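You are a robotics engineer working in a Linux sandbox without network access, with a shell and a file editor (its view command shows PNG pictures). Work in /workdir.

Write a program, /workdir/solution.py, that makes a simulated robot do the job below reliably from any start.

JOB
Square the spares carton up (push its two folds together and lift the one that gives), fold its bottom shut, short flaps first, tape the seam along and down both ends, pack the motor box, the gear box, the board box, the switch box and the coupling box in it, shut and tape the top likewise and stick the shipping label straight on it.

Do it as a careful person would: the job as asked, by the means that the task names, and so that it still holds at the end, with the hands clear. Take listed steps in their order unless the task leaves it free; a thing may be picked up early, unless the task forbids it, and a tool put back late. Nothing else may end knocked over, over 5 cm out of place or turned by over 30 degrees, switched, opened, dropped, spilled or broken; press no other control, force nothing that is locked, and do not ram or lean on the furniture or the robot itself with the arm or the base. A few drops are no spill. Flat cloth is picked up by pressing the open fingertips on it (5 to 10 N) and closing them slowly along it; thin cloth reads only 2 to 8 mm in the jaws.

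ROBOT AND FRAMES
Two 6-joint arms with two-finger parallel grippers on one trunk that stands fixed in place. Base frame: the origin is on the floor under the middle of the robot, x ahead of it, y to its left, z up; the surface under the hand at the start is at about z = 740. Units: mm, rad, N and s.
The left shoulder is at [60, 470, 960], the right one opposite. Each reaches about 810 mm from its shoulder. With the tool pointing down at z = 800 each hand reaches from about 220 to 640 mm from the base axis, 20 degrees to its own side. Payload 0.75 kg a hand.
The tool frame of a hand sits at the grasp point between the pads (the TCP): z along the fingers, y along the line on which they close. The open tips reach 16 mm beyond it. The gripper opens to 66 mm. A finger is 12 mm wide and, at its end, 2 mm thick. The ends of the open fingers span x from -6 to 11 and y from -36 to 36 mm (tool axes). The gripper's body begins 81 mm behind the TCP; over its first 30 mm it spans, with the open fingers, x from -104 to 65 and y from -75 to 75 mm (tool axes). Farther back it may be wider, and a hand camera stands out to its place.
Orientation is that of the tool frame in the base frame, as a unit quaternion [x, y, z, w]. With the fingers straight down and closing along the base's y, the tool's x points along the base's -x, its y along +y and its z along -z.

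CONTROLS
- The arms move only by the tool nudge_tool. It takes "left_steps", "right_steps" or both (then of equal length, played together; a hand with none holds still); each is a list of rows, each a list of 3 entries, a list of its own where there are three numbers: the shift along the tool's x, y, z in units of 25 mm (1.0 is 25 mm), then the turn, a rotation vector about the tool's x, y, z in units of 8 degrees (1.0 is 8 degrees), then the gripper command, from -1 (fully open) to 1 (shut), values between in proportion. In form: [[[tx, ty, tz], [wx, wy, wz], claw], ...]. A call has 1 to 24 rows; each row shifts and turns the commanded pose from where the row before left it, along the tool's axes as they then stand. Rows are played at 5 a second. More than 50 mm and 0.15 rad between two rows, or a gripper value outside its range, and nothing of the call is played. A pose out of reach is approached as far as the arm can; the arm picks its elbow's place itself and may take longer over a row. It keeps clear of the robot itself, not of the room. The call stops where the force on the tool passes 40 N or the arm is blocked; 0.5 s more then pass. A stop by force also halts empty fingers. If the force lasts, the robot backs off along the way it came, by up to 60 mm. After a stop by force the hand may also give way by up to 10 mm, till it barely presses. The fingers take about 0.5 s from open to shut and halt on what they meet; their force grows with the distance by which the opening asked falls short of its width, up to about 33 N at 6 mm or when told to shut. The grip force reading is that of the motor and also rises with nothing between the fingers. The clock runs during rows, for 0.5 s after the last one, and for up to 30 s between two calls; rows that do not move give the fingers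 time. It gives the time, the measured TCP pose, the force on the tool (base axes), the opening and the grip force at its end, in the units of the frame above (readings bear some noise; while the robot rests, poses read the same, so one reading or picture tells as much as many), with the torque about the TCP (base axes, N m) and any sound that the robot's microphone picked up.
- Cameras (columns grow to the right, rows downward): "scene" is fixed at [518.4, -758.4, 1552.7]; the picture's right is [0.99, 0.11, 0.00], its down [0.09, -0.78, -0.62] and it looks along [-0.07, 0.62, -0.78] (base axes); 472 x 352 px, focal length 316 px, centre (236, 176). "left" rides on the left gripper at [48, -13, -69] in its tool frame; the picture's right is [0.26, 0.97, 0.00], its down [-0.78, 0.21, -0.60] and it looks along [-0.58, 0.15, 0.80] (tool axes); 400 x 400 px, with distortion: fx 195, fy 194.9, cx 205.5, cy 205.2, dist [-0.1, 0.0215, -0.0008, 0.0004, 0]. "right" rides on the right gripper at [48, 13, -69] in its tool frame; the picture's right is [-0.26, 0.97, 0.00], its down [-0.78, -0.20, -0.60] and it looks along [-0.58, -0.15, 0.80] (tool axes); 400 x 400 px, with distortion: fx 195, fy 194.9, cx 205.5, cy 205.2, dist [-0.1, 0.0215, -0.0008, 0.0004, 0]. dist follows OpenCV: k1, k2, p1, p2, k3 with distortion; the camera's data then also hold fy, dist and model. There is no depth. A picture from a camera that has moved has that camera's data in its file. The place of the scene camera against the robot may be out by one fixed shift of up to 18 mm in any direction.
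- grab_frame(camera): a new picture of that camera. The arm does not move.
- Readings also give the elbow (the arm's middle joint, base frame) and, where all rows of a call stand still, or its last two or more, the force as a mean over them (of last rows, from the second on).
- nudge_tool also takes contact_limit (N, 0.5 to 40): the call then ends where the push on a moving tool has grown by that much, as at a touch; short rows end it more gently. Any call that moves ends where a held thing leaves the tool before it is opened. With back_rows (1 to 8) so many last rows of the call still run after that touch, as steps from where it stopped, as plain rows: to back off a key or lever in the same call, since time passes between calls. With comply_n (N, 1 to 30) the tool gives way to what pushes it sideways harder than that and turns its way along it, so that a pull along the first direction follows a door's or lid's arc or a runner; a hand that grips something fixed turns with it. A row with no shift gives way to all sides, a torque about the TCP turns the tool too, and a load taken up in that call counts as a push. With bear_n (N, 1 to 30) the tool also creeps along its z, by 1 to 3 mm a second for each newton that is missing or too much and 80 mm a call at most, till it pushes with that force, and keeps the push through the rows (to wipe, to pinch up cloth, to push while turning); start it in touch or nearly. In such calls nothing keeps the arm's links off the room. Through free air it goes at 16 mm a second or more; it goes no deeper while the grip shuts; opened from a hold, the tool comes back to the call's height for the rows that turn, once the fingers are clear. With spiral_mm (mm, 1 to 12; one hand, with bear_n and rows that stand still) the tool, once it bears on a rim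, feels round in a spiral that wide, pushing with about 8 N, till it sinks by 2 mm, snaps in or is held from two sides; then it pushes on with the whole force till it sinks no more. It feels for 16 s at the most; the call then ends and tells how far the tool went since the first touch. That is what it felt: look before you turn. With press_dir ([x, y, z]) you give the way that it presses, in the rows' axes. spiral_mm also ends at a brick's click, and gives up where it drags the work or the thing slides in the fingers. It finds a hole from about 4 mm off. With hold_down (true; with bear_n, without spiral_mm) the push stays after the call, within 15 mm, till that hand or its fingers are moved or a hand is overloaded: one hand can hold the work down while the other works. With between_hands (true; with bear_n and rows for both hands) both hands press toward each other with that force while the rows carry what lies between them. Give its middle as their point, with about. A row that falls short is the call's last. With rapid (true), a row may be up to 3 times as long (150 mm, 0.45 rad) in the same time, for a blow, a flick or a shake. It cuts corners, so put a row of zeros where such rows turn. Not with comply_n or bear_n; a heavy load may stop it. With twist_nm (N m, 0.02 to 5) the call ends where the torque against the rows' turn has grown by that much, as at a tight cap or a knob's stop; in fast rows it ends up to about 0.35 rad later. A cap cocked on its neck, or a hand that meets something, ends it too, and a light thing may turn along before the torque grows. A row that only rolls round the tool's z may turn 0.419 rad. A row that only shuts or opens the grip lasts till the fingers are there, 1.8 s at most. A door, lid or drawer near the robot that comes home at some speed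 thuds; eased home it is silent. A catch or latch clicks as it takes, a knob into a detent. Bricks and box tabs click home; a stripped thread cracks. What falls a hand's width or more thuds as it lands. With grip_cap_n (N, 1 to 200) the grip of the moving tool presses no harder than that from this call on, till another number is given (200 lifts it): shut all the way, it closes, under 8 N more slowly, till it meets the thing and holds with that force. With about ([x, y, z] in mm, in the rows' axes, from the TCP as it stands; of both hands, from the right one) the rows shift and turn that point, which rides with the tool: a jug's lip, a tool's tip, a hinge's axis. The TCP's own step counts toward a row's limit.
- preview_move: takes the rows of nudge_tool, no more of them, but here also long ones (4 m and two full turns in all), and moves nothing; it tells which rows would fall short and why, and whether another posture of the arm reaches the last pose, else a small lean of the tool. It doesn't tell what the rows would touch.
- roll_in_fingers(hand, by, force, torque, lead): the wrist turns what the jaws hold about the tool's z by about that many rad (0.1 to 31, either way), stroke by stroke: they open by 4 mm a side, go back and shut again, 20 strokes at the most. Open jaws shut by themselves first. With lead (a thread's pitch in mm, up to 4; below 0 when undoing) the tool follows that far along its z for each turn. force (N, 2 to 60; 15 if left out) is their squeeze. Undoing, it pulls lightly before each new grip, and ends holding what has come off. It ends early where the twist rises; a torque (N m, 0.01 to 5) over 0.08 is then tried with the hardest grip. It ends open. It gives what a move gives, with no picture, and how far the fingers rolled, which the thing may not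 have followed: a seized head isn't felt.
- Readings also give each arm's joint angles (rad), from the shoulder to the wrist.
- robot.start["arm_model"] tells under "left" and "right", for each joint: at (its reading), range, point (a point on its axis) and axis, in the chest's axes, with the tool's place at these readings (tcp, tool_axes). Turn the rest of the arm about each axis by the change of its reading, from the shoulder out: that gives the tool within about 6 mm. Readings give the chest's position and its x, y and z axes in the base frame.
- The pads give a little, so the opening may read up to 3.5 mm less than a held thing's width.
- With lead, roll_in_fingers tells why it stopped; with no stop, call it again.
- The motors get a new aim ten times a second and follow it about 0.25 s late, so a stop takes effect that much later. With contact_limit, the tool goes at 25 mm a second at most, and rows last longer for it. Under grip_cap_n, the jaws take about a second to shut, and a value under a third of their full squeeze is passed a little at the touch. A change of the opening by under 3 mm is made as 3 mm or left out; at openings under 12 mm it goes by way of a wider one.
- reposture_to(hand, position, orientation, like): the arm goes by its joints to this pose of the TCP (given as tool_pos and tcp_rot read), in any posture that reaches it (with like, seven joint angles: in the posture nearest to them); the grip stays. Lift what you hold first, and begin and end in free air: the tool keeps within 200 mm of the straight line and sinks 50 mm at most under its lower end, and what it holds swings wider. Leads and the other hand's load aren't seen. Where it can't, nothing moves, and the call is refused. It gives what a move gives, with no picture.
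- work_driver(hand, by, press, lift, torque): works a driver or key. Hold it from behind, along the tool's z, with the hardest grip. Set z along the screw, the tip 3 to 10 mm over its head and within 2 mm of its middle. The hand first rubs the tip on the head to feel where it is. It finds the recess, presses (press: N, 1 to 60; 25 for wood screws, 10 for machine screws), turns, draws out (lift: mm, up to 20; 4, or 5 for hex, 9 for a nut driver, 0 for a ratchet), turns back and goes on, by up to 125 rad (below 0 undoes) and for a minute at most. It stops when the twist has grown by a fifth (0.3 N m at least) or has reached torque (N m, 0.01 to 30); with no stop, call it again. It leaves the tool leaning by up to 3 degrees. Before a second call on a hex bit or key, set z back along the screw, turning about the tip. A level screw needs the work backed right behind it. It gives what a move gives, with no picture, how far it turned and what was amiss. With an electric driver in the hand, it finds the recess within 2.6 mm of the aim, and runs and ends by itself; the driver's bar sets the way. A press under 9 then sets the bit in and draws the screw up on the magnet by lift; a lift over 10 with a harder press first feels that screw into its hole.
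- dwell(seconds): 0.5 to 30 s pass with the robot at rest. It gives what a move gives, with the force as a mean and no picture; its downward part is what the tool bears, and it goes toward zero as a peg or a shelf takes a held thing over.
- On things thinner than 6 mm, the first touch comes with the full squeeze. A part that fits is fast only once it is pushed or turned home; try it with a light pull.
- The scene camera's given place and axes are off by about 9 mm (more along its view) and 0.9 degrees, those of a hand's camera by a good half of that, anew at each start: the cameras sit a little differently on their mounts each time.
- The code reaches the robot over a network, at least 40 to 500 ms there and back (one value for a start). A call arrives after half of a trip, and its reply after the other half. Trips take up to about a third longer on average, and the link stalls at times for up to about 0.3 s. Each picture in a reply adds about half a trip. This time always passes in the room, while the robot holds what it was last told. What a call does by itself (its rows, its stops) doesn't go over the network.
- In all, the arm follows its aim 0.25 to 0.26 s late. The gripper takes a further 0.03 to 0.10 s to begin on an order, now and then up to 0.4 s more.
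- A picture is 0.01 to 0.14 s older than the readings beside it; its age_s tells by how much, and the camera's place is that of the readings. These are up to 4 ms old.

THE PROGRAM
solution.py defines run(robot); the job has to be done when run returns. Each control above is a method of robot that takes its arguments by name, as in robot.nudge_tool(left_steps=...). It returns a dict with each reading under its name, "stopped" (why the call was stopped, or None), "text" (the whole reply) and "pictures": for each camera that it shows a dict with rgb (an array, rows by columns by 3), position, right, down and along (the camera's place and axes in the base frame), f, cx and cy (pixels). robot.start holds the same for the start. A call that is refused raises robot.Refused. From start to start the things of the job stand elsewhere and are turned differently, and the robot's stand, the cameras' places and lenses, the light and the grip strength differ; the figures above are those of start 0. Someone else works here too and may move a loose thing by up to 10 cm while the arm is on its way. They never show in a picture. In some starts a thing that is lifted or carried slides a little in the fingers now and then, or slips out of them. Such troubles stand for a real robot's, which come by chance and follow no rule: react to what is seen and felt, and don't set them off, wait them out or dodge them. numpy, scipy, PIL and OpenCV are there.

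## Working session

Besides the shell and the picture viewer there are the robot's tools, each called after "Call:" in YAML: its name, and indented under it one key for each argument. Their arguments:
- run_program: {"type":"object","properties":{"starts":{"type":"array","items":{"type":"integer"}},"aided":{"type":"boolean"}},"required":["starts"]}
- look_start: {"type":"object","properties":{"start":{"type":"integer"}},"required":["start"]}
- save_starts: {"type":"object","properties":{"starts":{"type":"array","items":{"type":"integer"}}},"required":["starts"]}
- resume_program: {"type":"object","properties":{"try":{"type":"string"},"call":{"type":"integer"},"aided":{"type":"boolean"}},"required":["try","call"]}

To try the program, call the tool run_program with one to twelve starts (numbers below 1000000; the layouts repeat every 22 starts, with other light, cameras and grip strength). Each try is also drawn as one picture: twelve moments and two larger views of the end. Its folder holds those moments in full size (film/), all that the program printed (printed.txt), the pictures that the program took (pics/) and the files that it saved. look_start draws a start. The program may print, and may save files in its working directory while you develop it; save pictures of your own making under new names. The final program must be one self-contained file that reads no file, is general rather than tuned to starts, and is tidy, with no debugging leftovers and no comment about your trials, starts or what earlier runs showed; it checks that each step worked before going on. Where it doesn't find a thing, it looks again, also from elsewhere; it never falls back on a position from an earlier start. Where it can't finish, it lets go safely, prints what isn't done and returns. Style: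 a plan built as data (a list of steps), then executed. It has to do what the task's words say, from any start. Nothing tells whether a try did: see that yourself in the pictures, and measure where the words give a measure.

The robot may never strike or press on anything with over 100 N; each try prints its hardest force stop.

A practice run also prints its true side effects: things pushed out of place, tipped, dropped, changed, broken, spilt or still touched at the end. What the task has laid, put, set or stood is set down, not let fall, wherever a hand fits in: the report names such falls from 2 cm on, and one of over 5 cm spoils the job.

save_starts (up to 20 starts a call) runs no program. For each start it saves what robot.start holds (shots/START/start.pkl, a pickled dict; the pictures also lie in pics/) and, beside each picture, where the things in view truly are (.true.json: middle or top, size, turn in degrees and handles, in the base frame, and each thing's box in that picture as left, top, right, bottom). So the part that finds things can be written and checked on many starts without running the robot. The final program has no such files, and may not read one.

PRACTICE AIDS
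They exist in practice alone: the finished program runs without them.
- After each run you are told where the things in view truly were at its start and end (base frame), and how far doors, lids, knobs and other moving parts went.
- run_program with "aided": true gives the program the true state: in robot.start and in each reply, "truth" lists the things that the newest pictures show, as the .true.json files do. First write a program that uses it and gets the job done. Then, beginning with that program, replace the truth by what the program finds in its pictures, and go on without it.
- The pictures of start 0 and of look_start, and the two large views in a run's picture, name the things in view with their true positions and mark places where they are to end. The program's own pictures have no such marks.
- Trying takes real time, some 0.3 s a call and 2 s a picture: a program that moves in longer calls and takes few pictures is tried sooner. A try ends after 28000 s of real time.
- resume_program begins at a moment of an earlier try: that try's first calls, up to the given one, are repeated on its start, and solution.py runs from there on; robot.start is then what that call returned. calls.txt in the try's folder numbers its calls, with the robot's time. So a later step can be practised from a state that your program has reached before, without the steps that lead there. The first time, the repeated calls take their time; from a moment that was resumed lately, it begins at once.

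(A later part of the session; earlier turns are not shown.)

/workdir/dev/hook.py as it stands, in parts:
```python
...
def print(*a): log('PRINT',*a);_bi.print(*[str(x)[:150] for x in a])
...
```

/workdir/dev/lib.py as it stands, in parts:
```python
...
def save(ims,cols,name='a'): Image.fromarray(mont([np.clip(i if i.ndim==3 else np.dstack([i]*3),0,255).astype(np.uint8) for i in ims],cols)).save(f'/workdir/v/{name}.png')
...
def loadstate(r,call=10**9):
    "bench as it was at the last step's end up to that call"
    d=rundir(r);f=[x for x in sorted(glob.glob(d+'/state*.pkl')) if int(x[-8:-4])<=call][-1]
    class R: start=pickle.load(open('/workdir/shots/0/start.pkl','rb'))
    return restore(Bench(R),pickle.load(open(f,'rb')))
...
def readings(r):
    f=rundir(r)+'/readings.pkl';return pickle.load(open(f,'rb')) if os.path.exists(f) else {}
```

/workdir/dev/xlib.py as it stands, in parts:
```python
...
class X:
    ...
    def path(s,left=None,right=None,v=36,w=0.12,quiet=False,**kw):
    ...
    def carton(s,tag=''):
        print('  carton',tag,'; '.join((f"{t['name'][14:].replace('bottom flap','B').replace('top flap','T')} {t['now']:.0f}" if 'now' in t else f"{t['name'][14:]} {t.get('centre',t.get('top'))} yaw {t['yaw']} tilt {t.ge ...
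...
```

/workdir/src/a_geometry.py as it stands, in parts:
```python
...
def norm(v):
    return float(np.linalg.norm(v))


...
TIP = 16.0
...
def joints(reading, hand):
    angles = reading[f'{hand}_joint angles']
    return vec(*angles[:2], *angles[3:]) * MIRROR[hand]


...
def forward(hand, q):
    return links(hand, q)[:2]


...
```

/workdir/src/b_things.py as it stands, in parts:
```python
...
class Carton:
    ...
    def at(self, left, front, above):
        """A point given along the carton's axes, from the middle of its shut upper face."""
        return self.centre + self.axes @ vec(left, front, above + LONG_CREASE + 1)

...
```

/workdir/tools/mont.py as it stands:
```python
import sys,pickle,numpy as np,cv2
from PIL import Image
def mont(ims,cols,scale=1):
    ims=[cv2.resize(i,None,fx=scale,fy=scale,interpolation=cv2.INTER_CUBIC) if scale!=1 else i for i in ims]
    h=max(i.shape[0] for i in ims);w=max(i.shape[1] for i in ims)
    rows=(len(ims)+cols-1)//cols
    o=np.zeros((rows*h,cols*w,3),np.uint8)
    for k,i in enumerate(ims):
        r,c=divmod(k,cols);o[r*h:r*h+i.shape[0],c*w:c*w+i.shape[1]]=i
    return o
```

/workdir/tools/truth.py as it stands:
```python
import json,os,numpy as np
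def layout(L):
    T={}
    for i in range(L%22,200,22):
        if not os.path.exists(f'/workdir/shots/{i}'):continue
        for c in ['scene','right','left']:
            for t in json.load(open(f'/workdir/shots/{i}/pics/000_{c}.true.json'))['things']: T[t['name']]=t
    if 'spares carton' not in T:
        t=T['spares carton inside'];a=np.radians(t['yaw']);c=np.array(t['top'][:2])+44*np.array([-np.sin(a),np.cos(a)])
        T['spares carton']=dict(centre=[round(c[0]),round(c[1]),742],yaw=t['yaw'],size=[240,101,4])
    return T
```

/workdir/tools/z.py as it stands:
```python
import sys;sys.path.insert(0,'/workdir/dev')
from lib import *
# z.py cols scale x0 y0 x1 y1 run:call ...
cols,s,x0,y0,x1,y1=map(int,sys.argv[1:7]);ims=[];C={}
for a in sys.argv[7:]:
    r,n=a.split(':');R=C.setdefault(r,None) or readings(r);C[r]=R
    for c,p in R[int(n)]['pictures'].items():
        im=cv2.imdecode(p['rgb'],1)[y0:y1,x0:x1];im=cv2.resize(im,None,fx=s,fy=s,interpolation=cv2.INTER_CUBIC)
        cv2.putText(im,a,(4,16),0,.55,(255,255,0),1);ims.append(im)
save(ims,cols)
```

```bash
cd /workdir && cat dev/hook.py dev/x13.py; cat dev/lib.py; cat dev/mock.py
```

```text
# ---- development hook: logs to log.txt
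import sys as _sys,pickle as _pickle,traceback as _tb,time as _time,json as _json,builtins as _bi
_LOG=[];_N=[0];_B=[None];SNAP=set();START=-1;_TRUTH={};_RD={};_CMD={'left':[],'right':[]};_MOVES=[]
np.set_printoptions(precision=1,suppress=True,linewidth=200)
def log(*a): _LOG.append(' '.join(str(x) for x in a))
def print(*a): log('PRINT',*a);_bi.print(*[str(x)[:150] for x in a])
def _where():
    f=_sys._getframe(2);out=[]
    while f:
        n=f.f_code.co_name
        if n in('perform','run'): break
        if n not in('call','play','together','move','shift','_call','_look','<listcomp>','_see','inner','_tog'): out.append(f'{n}:{f.f_lineno}')
        f=f.f_back
    return out
def _short(n): return n.replace('spares carton','').replace(' bottom flap','B').replace(' top flap','T').replace(' wall','W').strip()
def _truth(reply,what='spares'):
    T=reply.get('truth') or []
    _TRUTH.update({t['name']:t for t in T});out=[]
    for t in sorted(T,key=lambda t:t['name']):
        if what in t['name'] and 'inside' not in t['name']:
            if 'now' in t:
                if abs(t['now'])>1.5: out.append(f"{_short(t['name'])} {t['now']:.0f}")
            else: out.append(f"{_short(t['name'])} {[round(c) for c in t.get('centre',t.get('top',[]))]} y{t.get('yaw')} t{t.get('tilt')}")
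    return '; '.join(out)
class _Proxy:
    def __init__(s,r): s.r=r;s.start=r.start;s.Refused=r.Refused
    def __getattr__(s,n):
        def inner(**k):
            x=getattr(s.r,n)(**k);_N[0]+=1;s.last=x
            _RD[_N[0]]={**{a:b for a,b in x.items() if a not in('pictures','arm_model')},'pictures':{c:{**p,'rgb':cv2.imencode('.png',p['rgb'])[1]} for c,p in (x.get('pictures') or {}).items()}}
            for l in x['text'].split('\n'):
                if 'heard' in l: log('   >>',l[:150],'t',x['time'])
            return x
        return inner
def _i(v): return '('+','.join(f'{x:.0f}'.replace('-0','0') for x in v)+')'
def _est(s,h):
    a=s.arms[h];p,ax=a.pose;J=np.column_stack([joint_torques(h,a.aim,[(p+ax@a.contact,e,6)]) for e in np.eye(3)]);W=1/vec(.3,.8,1.5,.2,.2,.1)
    return a.force+np.linalg.lstsq(J*W[:,None],STIFFNESS*(a.aim-a.bias-s.posture(h))*W,rcond=None)[0]
_order0=Arm.order
def _order(s,q,o): c=_order0(s,q,o);_CMD[s.hand].append(c.copy());return c
Arm.order=_order
_call0=Rig.call
def _call(s,control,hands,**k):
    w=_where();rec={h:dict(n=_N[0]+1,hand=h,control=control,where=w[:3],cmds=_CMD[h][:],before=joints(s.reading,h),offset=s.calibration.offset[h],**copy.deepcopy({a:b for a,b in s.arms[h].__dict__.items() if a not in('held','hand')})) for h in hands}
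    for h in hands: _CMD[h].clear()
    try: _call0(s,control,hands,**k)
    except Failed as e:
        log(f'#{_N[0]} STOP {w[:3]} {str(e)[:80]}',*[vec(*s.reading[h+'_contact_force']) for h in hands]);raise
    for h in hands: _MOVES.append(dict(rec[h],after=joints(s.reading,h),felt=s.reading[h+'_contact_force']))
    if not w[0].startswith(('travel','reposture')):
        log(f"#{_N[0]} t{s.reading['time']:.0f} {' '.join(w[:2] if w[0][:4] in('grip','sett','pinc') else w[:1])}",*[f"| {h[0]} lag{_i(s.lag(h))} r{np.degrees(norm(spin_of(s.pose(h)[1].T@s.arms[h].pose[1]))):.0f} g{s.gap(h):.1f} F{_i(s.arms[h].force)} est{_i(_est(s,h))} rd{norm(s.reading[h+'_contact_force']):.0f}" for h in hands])
        if any(x.split(':')[0] in SNAP for x in w): snap(s)
Rig.call=_call
SPLIT={};CAM={}
_tog0=Rig.together
def _tog(s,paths,*a,**k):
    n=next((SPLIT[x.split(':')[0]] for x in _where() if x.split(':')[0] in SPLIT),0);L=len(next(iter(paths.values())))
    if not n: return _tog0(s,paths,*a,**k)
    for i in range(0,L,n):
        _tog0(s,{h:list(w)[i:i+n] for h,w in paths.items()},*a,**k);snap(s)
        for h in paths:
            if h in CAM: s.robot.grab_frame(camera=CAM[h])
Rig.together=_tog
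def snap(s,what='spares',camera='scene'):
    x=s.robot.grab_frame(camera=camera);log(f'    snap {_N[0]}:',_truth(x,what))
_look0=Rig.look
def _look(s,camera,*a):
    v=_look0(s,camera,*a);_truth(s.robot.last);return v
Rig.look=_look
_see0=Bench.see_carton
def _see(s,make,guess,spread,*a,**k):
    try: v=_see0(s,make,guess,spread,*a,**k)
    except Failed: log(f'  #{_N[0]} see FAILED guess',vec(*guess),'| truth',_truth(s.robot.last));raise
    c=s.carton;m,o=c.wall('front')[:2];log(f'  #{_N[0]} see',vec(*guess),'->',v,'front',m+o*2,'| truth',_truth(s.robot.last));return v
Bench.see_carton=_see
_perform0=perform
def perform(bench,step):
    _B[0]=bench;t=_time.process_time();log(f"== {step.purpose} {step.arguments} call {_N[0]} t{bench.reading['time']:.0f}")
    ok=_perform0(bench,step);log(f'   cpu {_time.process_time()-t:.0f} site',bench.site)
    mark(bench);return ok
def mark(bench):
    log('MARK',_N[0]);state={k:v for k,v in bench.__dict__.items() if k not in('robot','reading','arms','calibration','carton')}
    state.update(arms={h:a.__dict__ for h,a in bench.arms.items()},calibration=bench.calibration.__dict__,carton=bench.carton and bench.carton.__dict__,truth=dict(_TRUTH))
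    _pickle.dump(state,open(f'state{_N[0]:04d}.pkl','wb'))
_run0=run
def experiment(start): pass
def run(robot):
    global START
    p=vec(*robot.start['pictures']['scene']['position']) if 'scene' in (robot.start.get('pictures') or {}) else vec(0,0,0)
    START=next((int(s) for s,q in STARTS.items() if norm(p-q)<.01),-1);log('START',START);experiment(START)
    try:
        if RESUME:
            import base64,zlib
            _N[0],state=RESUME[0],_pickle.loads(zlib.decompress(base64.b64decode(RESUME[1])));init0=Bench.__init__
            def init(b,r):
                Rig0=Calibration.__init__;Calibration.__init__=lambda *a:None;init0(b,r);Calibration.__init__=Rig0;state.pop('truth',None)
                b.calibration.__dict__.update(state.pop('calibration'))
                for h,a in state.pop('arms').items(): b.arms[h].__dict__.update(a)
                c=state.pop('carton');b.carton=c and Carton(**c);b.__dict__.update(state);log('resumed; lags',[b.lag(h) for h in HANDS])
            Bench.__init__=init
        _run0(_Proxy(robot))
    except Exception: log(_tb.format_exc());_bi.print(_tb.format_exc()[-600:])
    finally:
        open('log.txt','w').write('\n'.join(_LOG)+'\n');_pickle.dump(_RD,open('readings.pkl','wb'));_pickle.dump(_MOVES,open('moves.pkl','wb'))
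_perform1=perform
def perform(bench,step):
    n=bench.heard.count('rip');ok=_perform1(bench,step)
    if step.action.__name__.startswith('tape'): log('   RIPS',bench.heard.count('rip')-n,'aside',bench.gun_aside,'grip',bench.gun_grip)
    if not ok or step.action.__name__ not in('park_box','choose_site','pack_box'): snap(bench)
    if step.action.__name__ in('pack_box','park_box'): log('   boxes',_truth(bench.robot.last,' box'))
    if ok and step.action is return_gun:
        try:
            c=bench.carton;bench.peek(c.at(100,0,0),150,'left',c.axes[:,0]);log('   TAPEPIC',_N[0]);bench.rest('left');mark(bench)
        except Failed as e: log('no tape pic',e)
    return ok
_sl=see_laid_label
def see_laid_label(b):
    g=b.label;_sl(b);t=_TRUTH.get('shipping label');t and log(f'  #{_N[0]} label',g,'->',b.label,'truth',t['centre'],t['yaw']+90,t['foot_top_z'])
_lay=plan_label
def plan_label(b,P,m):
    p=_lay(b,P,m)
    if b is _B[0]: log('   plan_label',m,p and p[:2])
    return p
"loads src/*.py into one namespace for offline tests"
import glob,sys,json,os,pickle,time
sys.path[:0]=['/workdir/tools']
for _f in sorted(glob.glob('/workdir/src/*.py')): exec(compile(open(_f).read(),_f,'exec'),globals())
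from PIL import Image
from mont import mont
np.set_printoptions(precision=1,suppress=True,linewidth=200)
def loadpic(path):
    path=path.replace('.png','').replace('.json','');d=json.load(open(path+'.json'));d['rgb']=np.array(Image.open(path+'.png').convert('RGB'));return d
def oldview(path,cam):
    p=loadpic(path);return View({**p['read'],'pictures':{cam:p}},cam)
def save(ims,cols,name='a'): Image.fromarray(mont([np.clip(i if i.ndim==3 else np.dstack([i]*3),0,255).astype(np.uint8) for i in ims],cols)).save(f'/workdir/v/{name}.png')
def show(view,pieces=(),s=1,col=(255,0,255),im=None):
    if im is None:
        im=view.rgb*(1-.35*(view.hidden>0))[...,None];im=cv2.resize(np.clip(im,0,255).astype(np.uint8),None,fx=s,fy=s,interpolation=cv2.INTER_CUBIC)
    for p in pieces: cv2.polylines(im,[cv2.convexHull(np.rint(((view.project(p)+.5)*s-.5)*16).astype(np.int32))],True,col,1,cv2.LINE_AA,4)
    return im
def chart(b,extra=(),s=2):
    "top view of a bench: robot at the bottom"
    im=np.dstack([b.clear*60,(b.depth>0)*70+b.clear*60,b.clear*90]).astype(np.uint8);im=cv2.resize(im,None,fx=s,fy=s,interpolation=cv2.INTER_NEAREST)
    px=lambda c:((c[:,:2]-GRID[0,0])/CELL*s)[:,::-1].astype(np.int32)
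    for B,col in((b.loose(),(255,255,0)),(list(extra),(255,0,255))):
        for c in (corners(B) if B else []): cv2.polylines(im,[cv2.convexHull(px(c))],True,col,1)
    for h in HANDS: cv2.circle(im,tuple(map(int,px(SHOULDER[h][None])[0])),int(585/CELL*s),(255,255,255),1)
    return im[::-1,::-1][:,40*s:]
def rundir(r): return sorted(glob.glob(f'/workdir/runs/{r}*'))[-1] if not os.path.isdir(f'/workdir/runs/{r}') else f'/workdir/runs/{r}'
def restore(b,state):
    st=dict(state);b.truth=st.pop('truth',None)
    b.calibration.__dict__.update(st.pop('calibration'))
    for h,a in st.pop('arms').items(): b.arms[h].__dict__.update(a)
    c=st.pop('carton');b.carton=c and Carton(**c);b.__dict__.update(st);return b
def loadstate(r,call=10**9):
    "bench as it was at the last step's end up to that call"
    d=rundir(r);f=[x for x in sorted(glob.glob(d+'/state*.pkl')) if int(x[-8:-4])<=call][-1]
    class R: start=pickle.load(open('/workdir/shots/0/start.pkl','rb'))
    return restore(Bench(R),pickle.load(open(f,'rb')))
def runviews(r,b,lo=0,hi=10**9):
    out=[];rd={}
    for n,x in readings(r).items():
        rd={**rd,**x}
        for cam,p in rd['pictures'].items():
            if lo<=n<=hi:
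                v=b.calibration.place(View({**rd,'pictures':{cam:{**p,'rgb':cv2.imdecode(p['rgb'],1)}}},cam));v.n=n;out.append(v)
    return out
def readings(r):
    f=rundir(r)+'/readings.pkl';return pickle.load(open(f,'rb')) if os.path.exists(f) else {}
"kinematic dry run: the robot goes where it is told, vision returns the guess"
import sys;sys.path.insert(0,'/workdir/dev')
import lib
from lib import *
from truth import layout
ALL=pickle.load(open('/tmp/all.pkl','rb'))
class Refused(Exception): pass
class Robot:
    Refused=Refused
    def __init__(s,st): s.start=pickle.load(open(f'/workdir/shots/{st}/start.pkl','rb'));s.t=0;s.n=0;s.rep=0
    def read(s):
        r=dict(s.start,time=s.t,stopped=None,text='',heard='rip rip');s.n+=1
        for h,a in s.b.arms.items():
            r[f'{h}_joint angles']=np.insert(a.aim*MIRROR[h],2,0).tolist();r[f'{h}_finger_gap']=max(a.gap,s.width.get(h,3))
        return r
    width={}
    def nudge_tool(s,**k):
        n=max(len(v) for kk,v in k.items() if kk.endswith('steps'));s.t+=n*.2+.8
        for h,a in s.b.arms.items():
            if f'{h}_steps' in k:
                assert 1<=len(k[f'{h}_steps'])<=24
                d=norm(a.command[0]-a.pose[0])
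                if d>55: print('   command',round(d),'off',h)
        return s.read()
    def reposture_to(s,**k): s.t+=2.2;s.rep+=1;return s.read()
    def grab_frame(s,**k): s.t+=.3;return s.read()
def see(s,make,guess,spread,*a,**k): s.put_carton(make(vec(*guess)));s.robot.t+=.5;return vec(*guess)
Bench.see_carton=see
Bench.see_box=lambda s,*a:True
Rig.look=lambda s,*c:None
_take=take_box
def take_box(b,h,n,c): b.robot.width={h:c.width-1};_take(b,h,n,c)
lib.take_box=take_box
_carry=carry_box
def carry_box(b,*a): _carry(b,*a);b.robot.width={}
lib.carry_box=carry_box
def _lg(b): b.robot.width={'right':21};return 0
lib.see_lying_gun=_lg;lib.see_held_gun=lambda b:hold_gun(b.arms['right'],b.gun_grip)
_ret=return_gun
def return_gun(b): _ret(b);b.robot.width={}
for _s in PLAN:
    if _s.action is _ret: _s.action=return_gun
lib.see_fed_label=lib.see_laid_label=lambda b:None
def bench(st):
    r=Robot(st);b=r.b=Bench(r);b.__dict__.update(copy.deepcopy(ALL[st]));b.things.pop('unseen',None)
    c=layout(st)['spares carton'];b.put_carton(Carton.lying(*c['centre'][:2],c['yaw']+180,2));b.gun_home=b.gun
    for h in HANDS: b.rest(h)
    return b
if os.path.exists('/workdir/dev/mock2.py'): exec(open('/workdir/dev/mock2.py').read())
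if __name__=='__main__':
  for st in map(int,sys.argv[1:]) if sys.argv[1:] else ALL:
    b=bench(st);out=[]
    for step in PLAN[2:]:
        t,c=b.robot.t,time.time()
        try: step.action(b,*step.arguments)
        except Failed as e:
            import traceback;out.append(f'FAILED {step.purpose}: {e} '+' '.join(f'{f.name}:{f.lineno}' for f in traceback.extract_tb(e.__traceback__)[1:]));break
        out.append('%s %.0f/%.0f'%(step.action.__name__[:5],b.robot.t-t,time.time()-c))
    print(st,*out,'| total %.0f calls %d rep %d'%(b.robot.t,b.robot.n,b.robot.rep))
```

```bash
cd /workdir && cat dev/p; for s in 2 10; do echo "=== $s"; grep -n -E "STOP|PRINT|RIPS|TAPEPIC|^==" runs/102_start$s/log.txt | cut -c1-200; done
```

```text
#!/bin/bash
d=$(ls -d /workdir/runs/${1}* | tail -1); echo $d; grep -v '^STATE' $d/log.txt | cut -c1-${2:-260}
=== 2
2:== calibrate the arms and cameras () call 0 t0
6:== find the things on the table () call 33 t52
10:== clear the boxes off the work place () call 45 t69
11:PRINT trouble in "clear the boxes off the work place": the motor box has been moved
24:== clear the boxes off the work place () call 61 t101
37:== clear the boxes off the work place () call 75 t132
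50:== clear the boxes off the work place () call 89 t167
72:== clear the boxes off the work place () call 116 t217
94:== choose a site for the open tube (False,) call 143 t265
97:== square the carton and stand it up () call 143 t265
120:== fold the bottom shut () call 168 t321
140:== fold the bottom shut () call 188 t361
147:== fold the bottom shut () call 192 t370
158:== fold the bottom shut () call 201 t391
168:== take the tape gun () call 209 t405
177:== tape the bottom () call 218 t419
187:   RIPS 2 aside 0.0 grip [-43.3   0.6  -2.9  35.9   0.2]
189:== tape the bottom () call 228 t438
224:   RIPS 14 aside 0.0 grip [-46.    0.3  -1.7  35.8  -0.7]
226:== tape the bottom () call 257 t481
241:   RIPS 3 aside 0.0 grip [-45.2  -0.2  -1.3  34.6  -0.9]
243:== put the tape gun back () call 268 t500
253:   TAPEPIC 282
255:== choose a site for packing (True,) call 283 t530
258:== turn the carton over () call 283 t530
274:== pack the motor box ('motor box',) call 306 t593
291:== pack the gear box ('gear box',) call 323 t621
308:== pack the board box ('board box',) call 340 t649
325:== pack the switch box ('switch box',) call 357 t679
342:== pack the coupling box ('coupling box',) call 374 t707
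359:== fold the top shut () call 391 t735
375:== fold the top shut () call 407 t766
382:== fold the top shut () call 411 t775
392:== fold the top shut () call 418 t790
402:== take the tape gun () call 426 t805
411:== tape the top () call 435 t818
423:   RIPS 4 aside 0.0 grip [-44.    0.2  -1.2  36.    0.1]
425:== tape the top () call 446 t838
459:   RIPS 12 aside 0.0 grip [-47.8   0.1  -1.5  35.7  -0.4]
461:== tape the top () call 477 t884
476:   RIPS 3 aside 0.0 grip [-47.4  -0.7  -0.7  35.6  -1.1]
478:== put the tape gun back () call 488 t903
488:#501 STOP ['travel:1235', 'enter:1242', 'peek:1318'] stopped in row 16 (left hand): the force on the tool passed its limit at 40 N (t [ 2.3 -2.4  1.8]
490:== lay the label on () call 501 t930
492:PRINT trouble in "lay the label on": the carton does not show where or as it should be
494:PRINT trouble in "lay the label on": the carton does not show where or as it should be
496:PRINT trouble in "lay the label on": the carton does not show where or as it should be
500:PRINT not done: lay the label on; press the label down
=== 10
2:== calibrate the arms and cameras () call 0 t0
6:== find the things on the table () call 33 t61
10:== clear the boxes off the work place () call 45 t84
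23:== clear the boxes off the work place () call 58 t112
36:== clear the boxes off the work place () call 72 t146
49:== clear the boxes off the work place () call 86 t180
62:== clear the boxes off the work place () call 100 t215
75:== choose a site for the open tube (False,) call 114 t252
78:== square the carton and stand it up () call 114 t252
93:PRINT trouble in "square the carton and stand it up": the carton does not show where or as it should be
105:PRINT trouble in "square the carton and stand it up": the carton does not show where or as it should be
129:== fold the bottom shut () call 186 t419
149:== fold the bottom shut () call 209 t470
156:== fold the bottom shut () call 213 t480
167:== fold the bottom shut () call 222 t505
177:== take the tape gun () call 230 t521
186:== tape the bottom () call 239 t538
197:   RIPS 3 aside 0.0 grip [-50.7  -1.3  -4.9  51.8  -0.9]
199:== tape the bottom () call 249 t560
231:   RIPS 12 aside 0.0 grip [-53.8  -1.3  -3.5  50.8  -1.7]
233:== tape the bottom () call 278 t613
248:   RIPS 2 aside 0.0 grip [-52.3  -1.3  -5.   51.5  -1.1]
250:== put the tape gun back () call 289 t636
260:   TAPEPIC 303
262:== choose a site for packing (True,) call 304 t673
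265:== turn the carton over () call 304 t673
281:== pack the motor box ('motor box',) call 330 t765
298:== pack the gear box ('gear box',) call 347 t801
315:== pack the board box ('board box',) call 365 t837
332:== pack the switch box ('switch box',) call 384 t877
349:== pack the coupling box ('coupling box',) call 402 t914
366:== fold the top shut () call 419 t949
382:== fold the top shut () call 435 t983
389:== fold the top shut () call 439 t992
399:== fold the top shut () call 446 t1010
409:== take the tape gun () call 454 t1027
418:== tape the top () call 463 t1044
429:   RIPS 4 aside 0.0 grip [-49.8  -1.   -3.4  54.   -0.7]
431:== tape the top () call 473 t1066
463:   RIPS 10 aside 0.0 grip [-53.7  -1.5  -1.   52.4  -1.3]
465:== tape the top () call 502 t1118
480:   RIPS 3 aside 0.0 grip [-55.5  -1.6   0.8  51.6  -1.3]
482:== put the tape gun back () call 513 t1141
492:#526 STOP ['travel:1235', 'enter:1242', 'peek:1318'] stopped in row 16 (left hand): the force on the tool passed its limit at 41 N (t [ 11.7 -13.2   5.5]
494:== lay the label on () call 526 t1173
496:PRINT trouble in "lay the label on": the carton does not show where or as it should be
498:PRINT trouble in "lay the label on": the carton does not show where or as it should be
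500:PRINT trouble in "lay the label on": the carton does not show where or as it should be
504:PRINT not done: lay the label on; press the label down
```

```bash
cd /workdir && sed -n 455,504p runs/102_start2/log.txt | cut -c1-330; cat tools/v.py; ls runs/102_start2 runs/102_start2/film
```

```text
#475 t882 lead:2172 | r lag(6,-1,3) r0 g21.7 F(0,0,-6) est(0,1,-7) rd9
#476 t884 lead:2172 | r lag(0,0,-1) r0 g21.7 F(0,0,0) est(2,2,-2) rd10
   cpu 1 site [ 440.1 -213.2  122.3]
MARK 476
   RIPS 12 aside 0.0 grip [-47.8   0.1  -1.5  35.7  -0.4]
    snap 477:  [507, -164, 792] y-58.0 t90; backB 90; backT 90; backW 92; frontB 90; frontT 90; leftB 90; leftT 90; leftW 88; rightT 90; rightW 88
== tape the top () call 477 t884
#478 t886 lead:2172 | r lag(1,0,0) r1 g21.7 F(0,0,0) est(1,1,-1) rd13
#480 t889 lead:2172 | r lag(3,1,1) r0 g21.7 F(0,0,0) est(1,1,-1) rd14
#481 t890 settle:1160 roll_tape:2180 | r lag(1,1,1) r0 g21.7 F(0,0,0) est(0,1,-1) rd1
   >> heard: rip t 891.1
#482 t891 lead:2172 | r lag(1,-5,4) r2 g21.8 F(2,-4,0) est(3,-2,-2) rd20
   >> heard: rip, rip t 893.7
#483 t894 lead:2172 | r lag(1,-7,6) r2 g21.8 F(2,-4,0) est(4,-2,-3) rd4
#484 t895 lead:2172 | r lag(0,1,2) r0 g21.8 F(0,0,0) est(1,1,-2) rd11
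   >> heard: snap t 900.5
#485 t900 tape_near_end:2215 | r lag(-1,-2,-3) r1 g21.8 F(0,0,0) est(2,2,-2) rd13
#486 t902 tape_near_end:2215 | r lag(-1,-1,-3) r0 g21.8 F(0,0,0) est(1,1,-1) rd12
#487 t903 tape_near_end:2216 | l lag(-2,3,-12) r1 g0.0 F(0,0,0) est(0,0,3) rd10
   cpu 0 site [ 440.1 -213.2  122.3]
MARK 487
   RIPS 3 aside 0.0 grip [-47.4  -0.7  -0.7  35.6  -1.1]
    snap 488:  [506, -156, 813] y-58.0 t93; backB 90; backT 90; backW 92; frontB 90; frontT 90; leftB 90; leftT 90; leftW 88; rightT 90; rightW 88
== put the tape gun back () call 488 t903
#493 t917 return_gun:2228 | r lag(-4,-5,7) r1 g21.7 F(0,0,0) est(3,0,-4) rd2
#494 t918 settle:1160 return_gun:2229 | r lag(2,4,0) r0 g21.7 F(0,0,0) est(1,0,-3) rd9
#495 t921 return_gun:2230 | r lag(-2,12,-4) r2 g21.7 F(0,0,-4) est(3,-1,-8) rd19
#496 t922 return_gun:2232 | r lag(-1,8,-2) r1 g21.7 F(0,0,0) est(5,-2,-7) rd18
#497 t923 grip:1153 return_gun:2233 | r lag(0,6,-4) r1 g49.7 F(0,0,0) est(-1,0,-3) rd8
#498 t925 return_gun:2235 | r lag(2,3,-2) r0 g63.6 F(0,0,0) est(0,0,-4) rd6
   cpu 0 site [ 440.1 -213.2  122.3]
MARK 499
    snap 500:  [462, 485, 1044] y-31.0 t141; backB 90; backT 90; backW 92; frontB 90; frontT 90; leftB 90; leftT 90; leftW 88; rightT 90; rightW 88
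#501 STOP ['travel:1235', 'enter:1242', 'peek:1318'] stopped in row 16 (left hand): the force on the tool passed its limit at 40 N (t [ 2.3 -2.4  1.8]
no tape pic stopped in row 16 (left hand): the force on the tool passed its limit at 40 N (the readings are from after the stop); the commanded pose is now the measured one
== lay the label on () call 501 t930
  #510 see FAILED guess [ 435.  -215.1  122.5   90. ] | truth  [462, 486, 1049] y-30.0 t143; backB 90; backT 90; backW 88; frontB 90; frontT 90; leftB 90; leftT 90; leftW 92
PRINT trouble in "lay the label on": the carton does not show where or as it should be
  #516 see FAILED guess [ 435.  -215.1  122.5   90. ] | truth  [462, 487, 1048] y-30.0 t142; backB 90; backT 90; backW 88; frontB 90; frontT 90; leftB 90; leftT 90; leftW 92
PRINT trouble in "lay the label on": the carton does not show where or as it should be
  #522 see FAILED guess [ 435.  -215.1  122.5   90. ] | truth  [461, 486, 1048] y-30.0 t142; backB 90; backT 90; backW 88; frontB 90; frontT 90; leftB 90; leftT 90; leftW 92
PRINT trouble in "lay the label on": the carton does not show where or as it should be
   cpu 2 site [ 440.1 -213.2  122.3]
MARK 523
    snap 524:  [461, 486, 1048] y-30.0 t142; backB 90; backT 90; backW 88; frontB 90; frontT 90; leftB 90; leftT 90; leftW 92; rightW 92
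PRINT not done: lay the label on; press the label down
import sys;sys.path.insert(0,'/workdir/dev')
from lib import *
r=sys.argv[1];ns=list(map(int,sys.argv[4:]));R=readings(r);s=float(sys.argv[3]);ims=[]
for n in ns:
    for c,p in R[n]['pictures'].items():
        im=cv2.imdecode(p['rgb'],1);im=cv2.resize(im,None,fx=s,fy=s,interpolation=cv2.INTER_CUBIC)
        cv2.putText(im,f'{n} {c}',(4,16),0,.55,(255,255,0),1);ims.append(im)
save(ims,int(sys.argv[2]))
runs/102_start2:
calls.txt
film
film.png
log.txt
moves.pkl
pics
printed.txt
readings.pkl
solution.py
state0032.pkl
state0044.pkl
state0061.pkl
state0075.pkl
state0089.pkl
state0116.pkl
state0143.pkl
state0167.pkl
state0187.pkl
state0191.pkl
state0200.pkl
state0208.pkl
state0217.pkl
state0227.pkl
state0256.pkl
state0267.pkl
state0279.pkl
state0283.pkl
state0305.pkl
state0323.pkl
state0340.pkl
state0357.pkl
state0374.pkl
state0391.pkl
state0406.pkl
state0410.pkl
state0417.pkl
state0425.pkl
state0434.pkl
state0445.pkl
state0476.pkl
state0487.pkl
state0499.pkl
state0523.pkl

runs/102_start2/film:
00_0s.png
01_77s.png
02_220s.png
03_391s.png
04_481s.png
05_608s.png
06_790s.png
07_819s.png
08_903s.png
09_943s.png
10_951s.png
11_957s.png
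```

```bash
cd /workdir && for s in 2 10; do echo == $s; grep -n -E "tape_seam:|tape_near_end:2216|fold_front_flap|fold_back_flap" runs/102_start$s/log.txt | grep -E "\| l " | cut -c1-200; done; python tools/v.py 102_start2 3 1.5 446 477 488 
```

```text
== 2
150:#196 t382 fold_back_flap:2021 | l lag(13,7,-3) r1 g44.9 F(-5,-4,-10) est(-7,-4,-8) rd15
151:#197 t387 fold_back_flap:2021 | l lag(0,1,-1) r1 g12.3 F(0,0,-6) est(3,-5,-6) rd18
152:#198 t389 fold_back_flap:2021 | l lag(0,0,-2) r1 g0.0 F(0,0,-13) est(4,-7,-11) rd24
161:#205 t403 fold_front_flap:2037 | l lag(5,3,-2) r1 g60.3 F(0,0,-15) est(2,-5,-13) rd24
199:#236 t450 tape_seam:2205 | l lag(0,-2,1) r0 g60.3 F(0,0,0) est(1,-1,2) rd5
200:#237 t453 tape_seam:2207 | l lag(4,0,1) r0 g0.0 F(0,0,0) est(2,-4,2) rd16
201:#238 t454 tape_seam:2208 | l lag(0,1,0) r1 g0.0 F(0,0,-12) est(4,-6,-12) rd24
238:#267 t500 tape_near_end:2216 | l lag(4,0,3) r0 g0.0 F(0,0,0) est(1,-2,1) rd6
383:#412 t781 fold_back_flap:2021 | l lag(9,3,2) r1 g44.5 F(-5,-3,-10) est(-8,-1,-9) rd14
384:#413 t786 fold_back_flap:2021 | l lag(-3,1,0) r1 g11.6 F(0,0,-6) est(3,-4,-8) rd23
385:#414 t787 fold_back_flap:2021 | l lag(-5,2,-1) r1 g0.0 F(0,0,-13) est(4,-6,-15) rd19
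395:#422 t802 fold_front_flap:2037 | l lag(-1,1,0) r1 g59.9 F(0,0,-15) est(4,-6,-16) rd26
435:#455 t851 tape_seam:2205 | l lag(-3,-1,3) r0 g59.9 F(0,0,0) est(2,-2,-1) rd10
436:#456 t854 tape_seam:2207 | l lag(1,0,0) r0 g0.0 F(0,0,0) est(1,-1,1) rd4
437:#457 t856 tape_seam:2208 | l lag(-2,2,1) r1 g0.0 F(0,0,-12) est(2,-4,-15) rd27
473:#487 t903 tape_near_end:2216 | l lag(-2,3,-12) r1 g0.0 F(0,0,0) est(0,0,3) rd10
== 10
159:#217 t494 fold_back_flap:2021 | l lag(6,4,-5) r1 g45.4 F(-5,-4,-10) est(-6,-4,-8) rd11
160:#218 t500 fold_back_flap:2021 | l lag(-6,1,-5) r2 g11.6 F(0,0,-6) est(4,-6,-6) rd20
161:#219 t502 fold_back_flap:2021 | l lag(-6,-1,-5) r2 g0.0 F(0,0,-13) est(4,-4,-12) rd20
170:#226 t518 fold_front_flap:2037 | l lag(1,3,-6) r2 g60.2 F(0,0,-15) est(4,-7,-13) rd23
208:#257 t575 tape_seam:2205 | l lag(-2,-1,0) r0 g60.2 F(0,0,0) est(2,-2,0) rd6
209:#258 t579 tape_seam:2207 | l lag(1,-1,1) r0 g0.0 F(0,0,0) est(1,-2,1) rd16
210:#259 t581 tape_seam:2208 | l lag(-2,0,-4) r1 g0.0 F(0,0,-12) est(3,-4,-11) rd20
245:#288 t636 tape_near_end:2216 | l lag(1,0,1) r1 g0.0 F(0,0,0) est(2,-4,2) rd6
390:#440 t999 fold_back_flap:2021 | l lag(5,1,2) r1 g46.7 F(-5,-3,-10) est(-7,-1,-10) rd12
391:#441 t1004 fold_back_flap:2021 | l lag(-3,1,-2) r1 g11.3 F(0,0,-6) est(3,-4,-7) rd21
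392:#442 t1006 fold_back_flap:2021 | l lag(-4,1,-3) r1 g0.0 F(0,0,-13) est(3,-5,-14) rd18
402:#450 t1024 fold_front_flap:2037 | l lag(0,1,-3) r1 g59.4 F(0,0,-15) est(3,-5,-15) rd25
440:#481 t1080 tape_seam:2205 | l lag(-3,-1,-1) r0 g59.7 F(0,0,0) est(1,-1,0) rd6
441:#482 t1084 tape_seam:2207 | l lag(0,0,1) r0 g0.0 F(0,0,0) est(0,0,0) rd3
442:#483 t1086 tape_seam:2208 | l lag(-2,1,-2) r1 g0.0 F(0,0,-12) est(2,-3,-13) rd26
477:#512 t1141 tape_near_end:2216 | l lag(-1,2,-12) r1 g0.0 F(0,0,0) est(0,0,3) rd10
```

View /workdir/v/a.png

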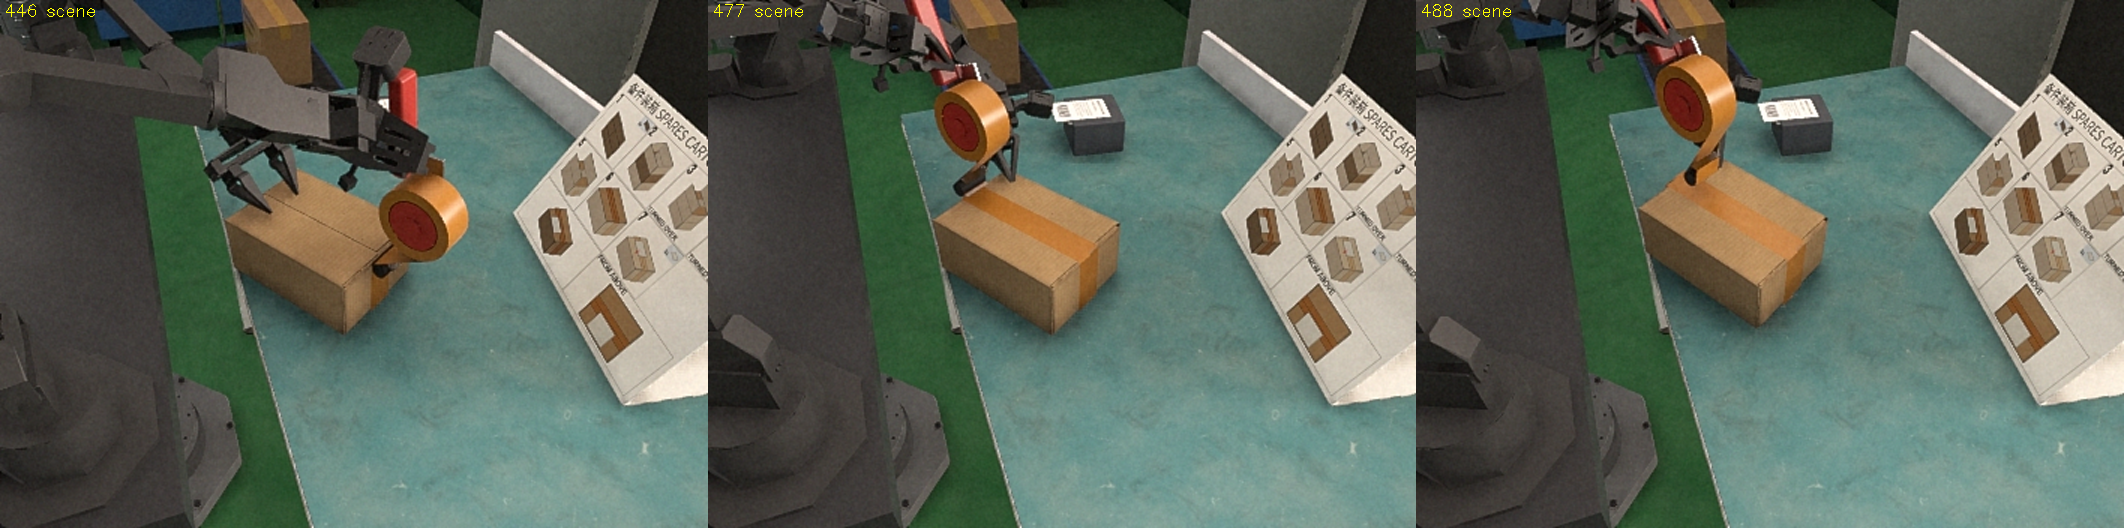

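```bash
cd /workdir && cat > /tmp/c1.py <<'E'
import sys;sys.path.insert(0,'/workdir/dev')
from lib import *
for r,a,e in(('102_start2',455,490),('102_start10',481,515),('102_start2',236,270)):
    b=loadstate(r,a);R=readings(r);print(r)
    last=None
    for n in range(a,e):
        x=R[n]
        if 'left_joint angles' not in x: continue
        p,ax=forward('left',joints(x,'left')+b.calibration.offset['left'])
        tip=(p+ax[:,2]*TIP-b.carton.at(0,0,0))@b.carton.axes
        if last is None or norm(tip-last)>.7: print(n,tip,x['left_finger_gap'],x['left_contact_force'])
        last=tip
E
python /tmp/c1.py; python tools/z.py 3 5 130 60 260 190 102_start2:477 102_start2:488 102_start10:513
```

```text
102_start2
455 [65.5  1.5 34.9] 59.9 [4.3, -8.1, -4.8]
456 [ 82.3 -71.5  34.9] 0.0 [0.8, -1.8, 3.2]
457 [ 84.9 -70.7   1.4] 0.0 [-7.0, 9.6, 24.0]
459 [ 85.1 -70.6   0.1] 0.0 [-9.2, 11.3, 23.2]
460 [ 84.6 -70.7   0.9] 0.0 [-9.2, 11.2, 24.9]
467 [ 84.1 -71.    1.7] 0.0 [-7.7, 9.4, 23.1]
474 [ 84.3 -71.    0.3] 0.0 [-5.3, 7.7, 22.7]
487 [ 85.5 -70.6  27.6] 0.0 [0.1, -1.9, -10.2]
489 [ 578.3 -305.7  252.6] 65.9 [7.0, -1.3, 0.7]
102_start10
481 [65.4 -0.8 31.5] 59.7 [0.2, -1.6, -5.5]
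482 [ 82.1 -71.   36.4] 0.0 [-0.2, -1.8, 2.7]
483 [ 84.9 -69.7  -1.7] 0.0 [-8.0, 9.7, 22.5]
485 [ 84.7 -70.   -2.8] 0.0 [-7.8, 9.1, 23.1]
486 [ 84.2 -70.1  -2. ] 0.0 [-7.7, 9.5, 22.7]
487 [ 84.5 -70.   -3.3] 0.0 [-5.5, 5.1, 20.7]
493 [ 83.9 -70.1  -2.3] 0.0 [-5.5, 6.2, 21.6]
505 [ 83.4 -70.4  -2.4] 0.0 [-4.0, 4.2, 19.1]
512 [ 84.2 -71.1  28.4] 0.0 [0.8, -1.3, -10.2]
514 [ 575.2 -305.8  252. ] 65.9 [8.5, -0.3, 0.4]
102_start2
236 [62.7 11.1 33. ] 60.3 [-0.1, -0.6, -5.2]
237 [ 80.2 -73.9  36.2] 0.0 [11.1, -11.3, -1.7]
238 [ 82.6 -71.6   0.1] 0.0 [-5.3, 7.3, 22.5]
248 [ 81.8 -72.   -0.4] 0.0 [-2.9, 3.8, 21.3]
252 [ 81.7 -71.9   1. ] 0.0 [-4.0, 5.2, 22.1]
253 [ 81.8 -71.9  -0.3] 0.0 [-3.7, 4.6, 21.0]
267 [ 79.7 -74.3  42.6] 0.0 [0.9, -0.8, -5.5]
269 [ 513.  -346.3  173.3] 65.5 [6.2, -1.5, 4.1]
```

View /workdir/v/a.png

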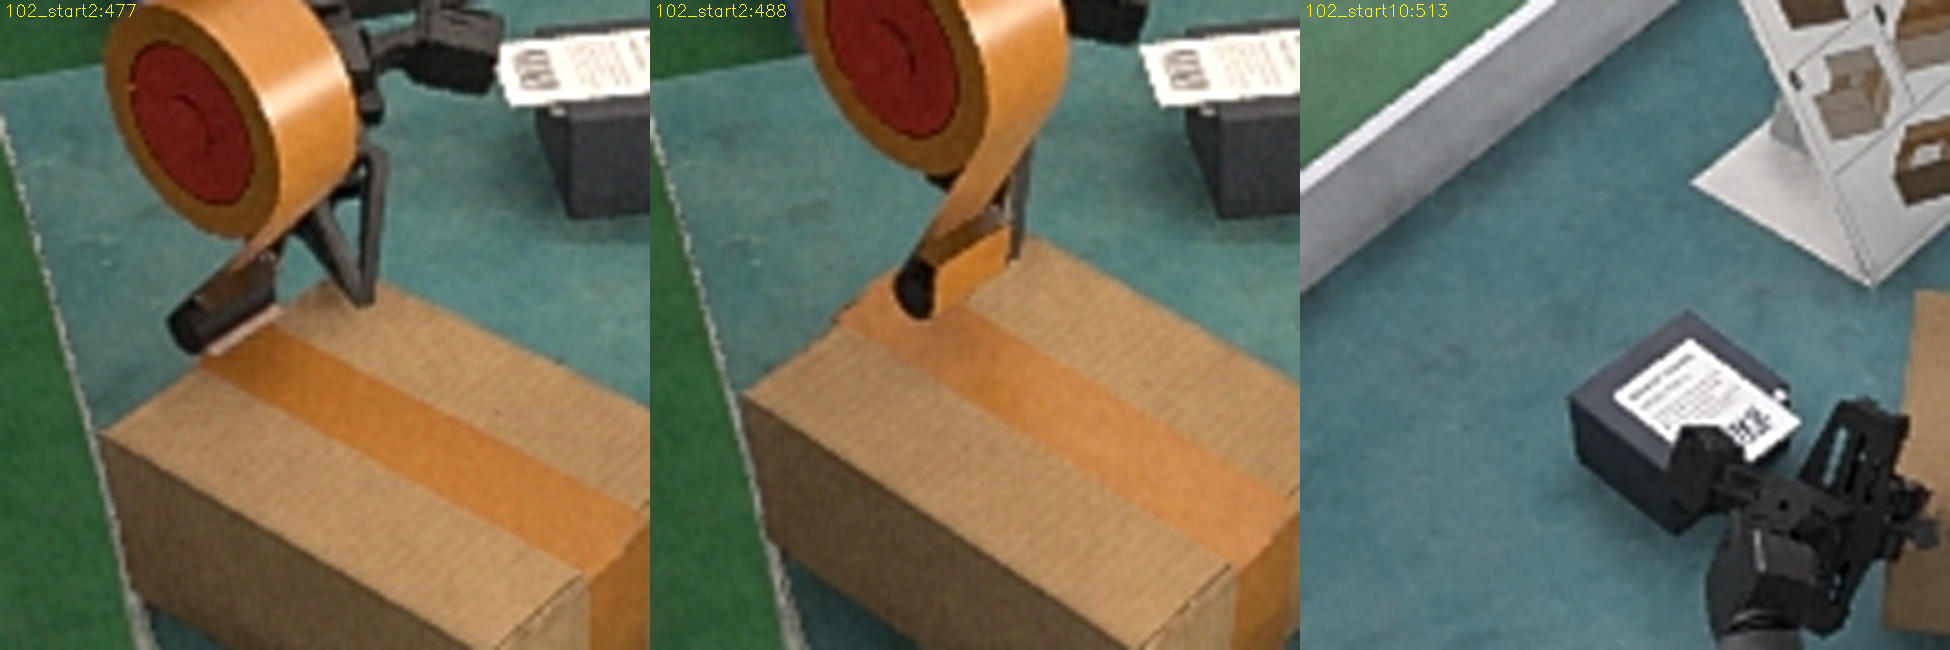

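```bash
cd /workdir && python - <<'E'
import sys;sys.path.insert(0,'/workdir/dev')
from lib import *
for r in('102_start2','102_start10'):
    R=readings(r)
    print([(n,list(x['pictures'])) for n,x in R.items() if x['pictures'] and n>(486 if r[-1]=='2' else 511)])
ims=[np.array(Image.open(f).convert('RGB')) for f in sorted(glob.glob('runs/102_start2/film/*'))[-4:]]
print([i.shape for i in ims]);save(ims,2)
E
cat runs/102_start2/printed.txt | tail -20
```

```text
[(488, ['scene']), (490, ['right']), (499, ['right']), (500, ['scene']), (502, ['scene']), (507, ['scene']), (509, ['right']), (510, ['scene']), (512, ['scene']), (513, ['scene']), (515, ['right']), (516, ['scene']), (518, ['scene']), (519, ['scene']), (521, ['right']), (522, ['scene']), (524, ['scene'])]
[(513, ['scene']), (515, ['right']), (524, ['right']), (525, ['scene']), (527, ['scene']), (531, ['scene']), (533, ['right']), (534, ['scene']), (536, ['scene']), (537, ['scene']), (539, ['right']), (540, ['scene']), (542, ['scene']), (543, ['scene']), (545, ['right']), (546, ['scene']), (548, ['scene'])]
[(400, 640, 3), (400, 640, 3), (400, 640, 3), (400, 640, 3)]
trouble in "clear the boxes off the work place": the motor box has been moved
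trouble in "lay the label on": the carton does not show where or as it should be
trouble in "lay the label on": the carton does not show where or as it should be
trouble in "lay the label on": the carton does not show where or as it should be
not done: lay the label on; press the label down
```

View /workdir/v/a.png

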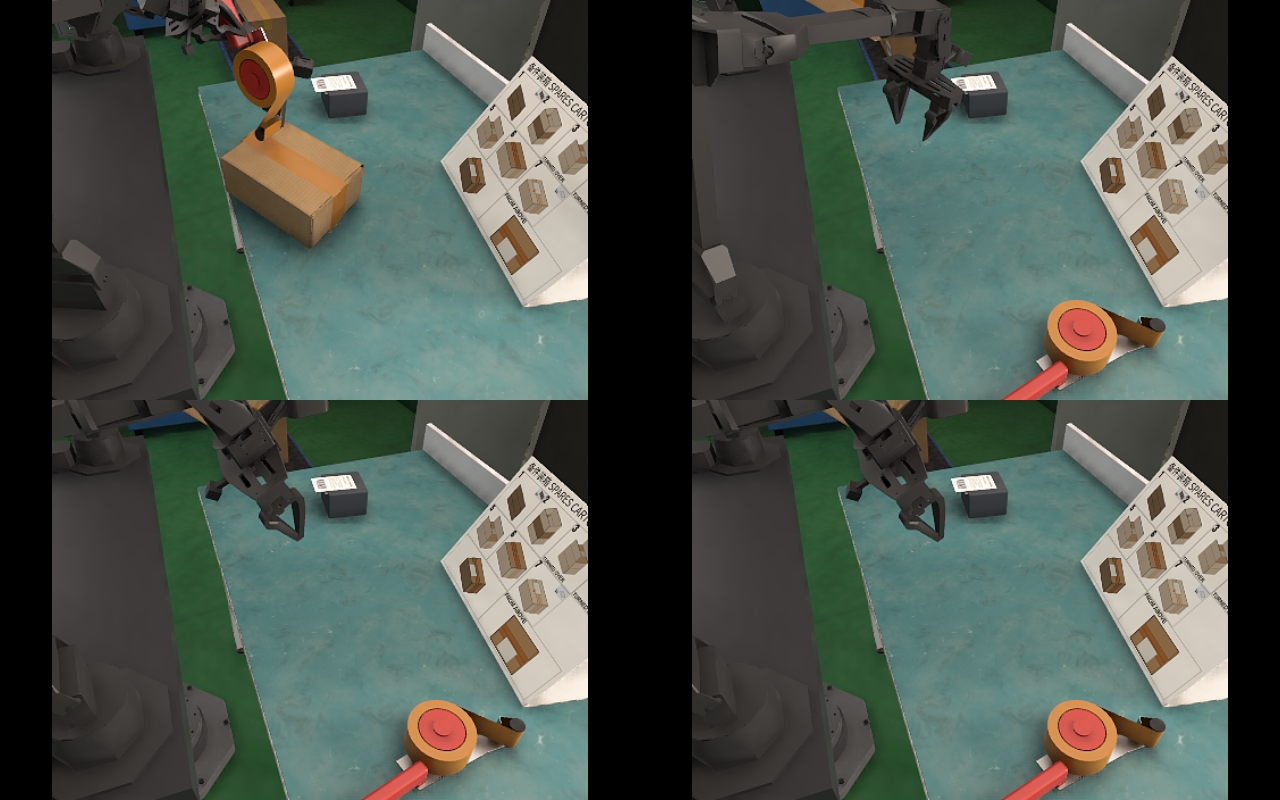

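```bash
cd /workdir && python - <<'E'
import sys;sys.path.insert(0,'/workdir/dev')
from lib import *
R=readings('102_start2');b=loadstate('102_start2',499)
for n in(477,488,500):
    print(n)
    for t in R[n]['truth']:
        if 'spares' in t['name']: print('  ',{k:v for k,v in t.items() if k not in('box','handles')})
    p,ax=forward('left',joints(R[n],'left')+b.calibration.offset['left']);print(p+ax[:,2]*16,np.round(ax,2).tolist())
E
python tools/z.py 3 8 170 90 240 150 102_start2:257 102_start2:477 102_start2:488
```

```text
477
   {'name': 'spares carton', 'centre': [507.0, -164.0, 792.0], 'size': [240.0, 101.0, 4.0], 'yaw': -58.0, 'tilt': 90, 'foot_top_z': [742.0, 843.0]}
   {'name': 'spares carton left top flap', 'centre': [394.0, -144.0, 839.0], 'moves': 'turns', 'axis': [0.83, 0.56, 0.0], 'pivot': [370.0, -109.0, 839.0], 'now': 90.0, 'shut_open': [90.0, 0.0]}
   {'name': 'spares carton left wall', 'centre': [370.0, -109.0, 792.0], 'moves': 'turns', 'axis': [0.0, 0.0, -1.0], 'pivot': [300.0, -157.0, 792.0], 'now': 88.2, 'shut_open': [90.0, 0.0]}
   {'name': 'spares carton front top flap', 'centre': [470.0, -186.0, 843.0], 'moves': 'turns', 'axis': [0.53, -0.85, 0.0], 'pivot': [507.0, -164.0, 843.0], 'now': 90.3, 'shut_open': [90.0, 0.0]}
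   {'name': 'spares carton left bottom flap', 'centre': [394.0, -145.0, 745.0], 'moves': 'turns', 'axis': [-0.83, -0.56, 0.0], 'pivot': [370.0, -109.0, 746.0], 'now': 89.8, 'shut_open': [90.0, 0.0]}
   {'name': 'spares carton front bottom flap', 'centre': [470.0, -187.0, 742.0], 'moves': 'turns', 'axis': [-0.53, 0.85, 0.0], 'pivot': [507.0, -164.0, 742.0], 'now': 90.0, 'shut_open': [90.0, 0.0]}
   {'name': 'spares carton back top flap', 'centre': [399.0, -237.0, 843.0], 'moves': 'turns', 'axis': [-0.53, 0.85, 0.0], 'pivot': [362.0, -260.0, 843.0], 'now': 90.2, 'shut_open': [90.0, 0.0]}
   {'name': 'spares carton back bottom flap', 'centre': [399.0, -237.0, 742.0], 'moves': 'turns', 'axis': [0.53, -0.85, 0.0], 'pivot': [362.0, -260.0, 742.0], 'now': 90.0, 'shut_open': [90.0, 0.0]}
   {'name': 'spares carton right top flap', 'centre': [475.0, -279.0, 839.0], 'moves': 'turns', 'axis': [-0.83, -0.56, 0.0], 'pivot': [499.0, -315.0, 839.0], 'now': 90.0, 'shut_open': [90.0, 0.0]}
   {'name': 'spares carton back wall', 'centre': [362.0, -260.0, 792.0], 'moves': 'turns', 'axis': [0.0, 0.0, -1.0], 'pivot': [428.0, -361.0, 792.0], 'now': 91.8, 'shut_open': [90.0, 0.0]}
   {'name': 'spares carton right wall', 'centre': [499.0, -315.0, 792.0], 'moves': 'turns', 'axis': [0.0, 0.0, -1.0], 'pivot': [569.0, -266.0, 792.0], 'now': 88.2, 'shut_open': [90.0, 0.0]}Traceback (most recent call last):
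  File "<stdin>", line 8, in <module>
  File "/workdir/src/a_geometry.py", line 188, in joints
    angles = reading[f'{hand}_joint angles']
             ~~~~~~~^^^^^^^^^^^^^^^^^^^^^^^^
KeyError: 'left_joint angles'
```

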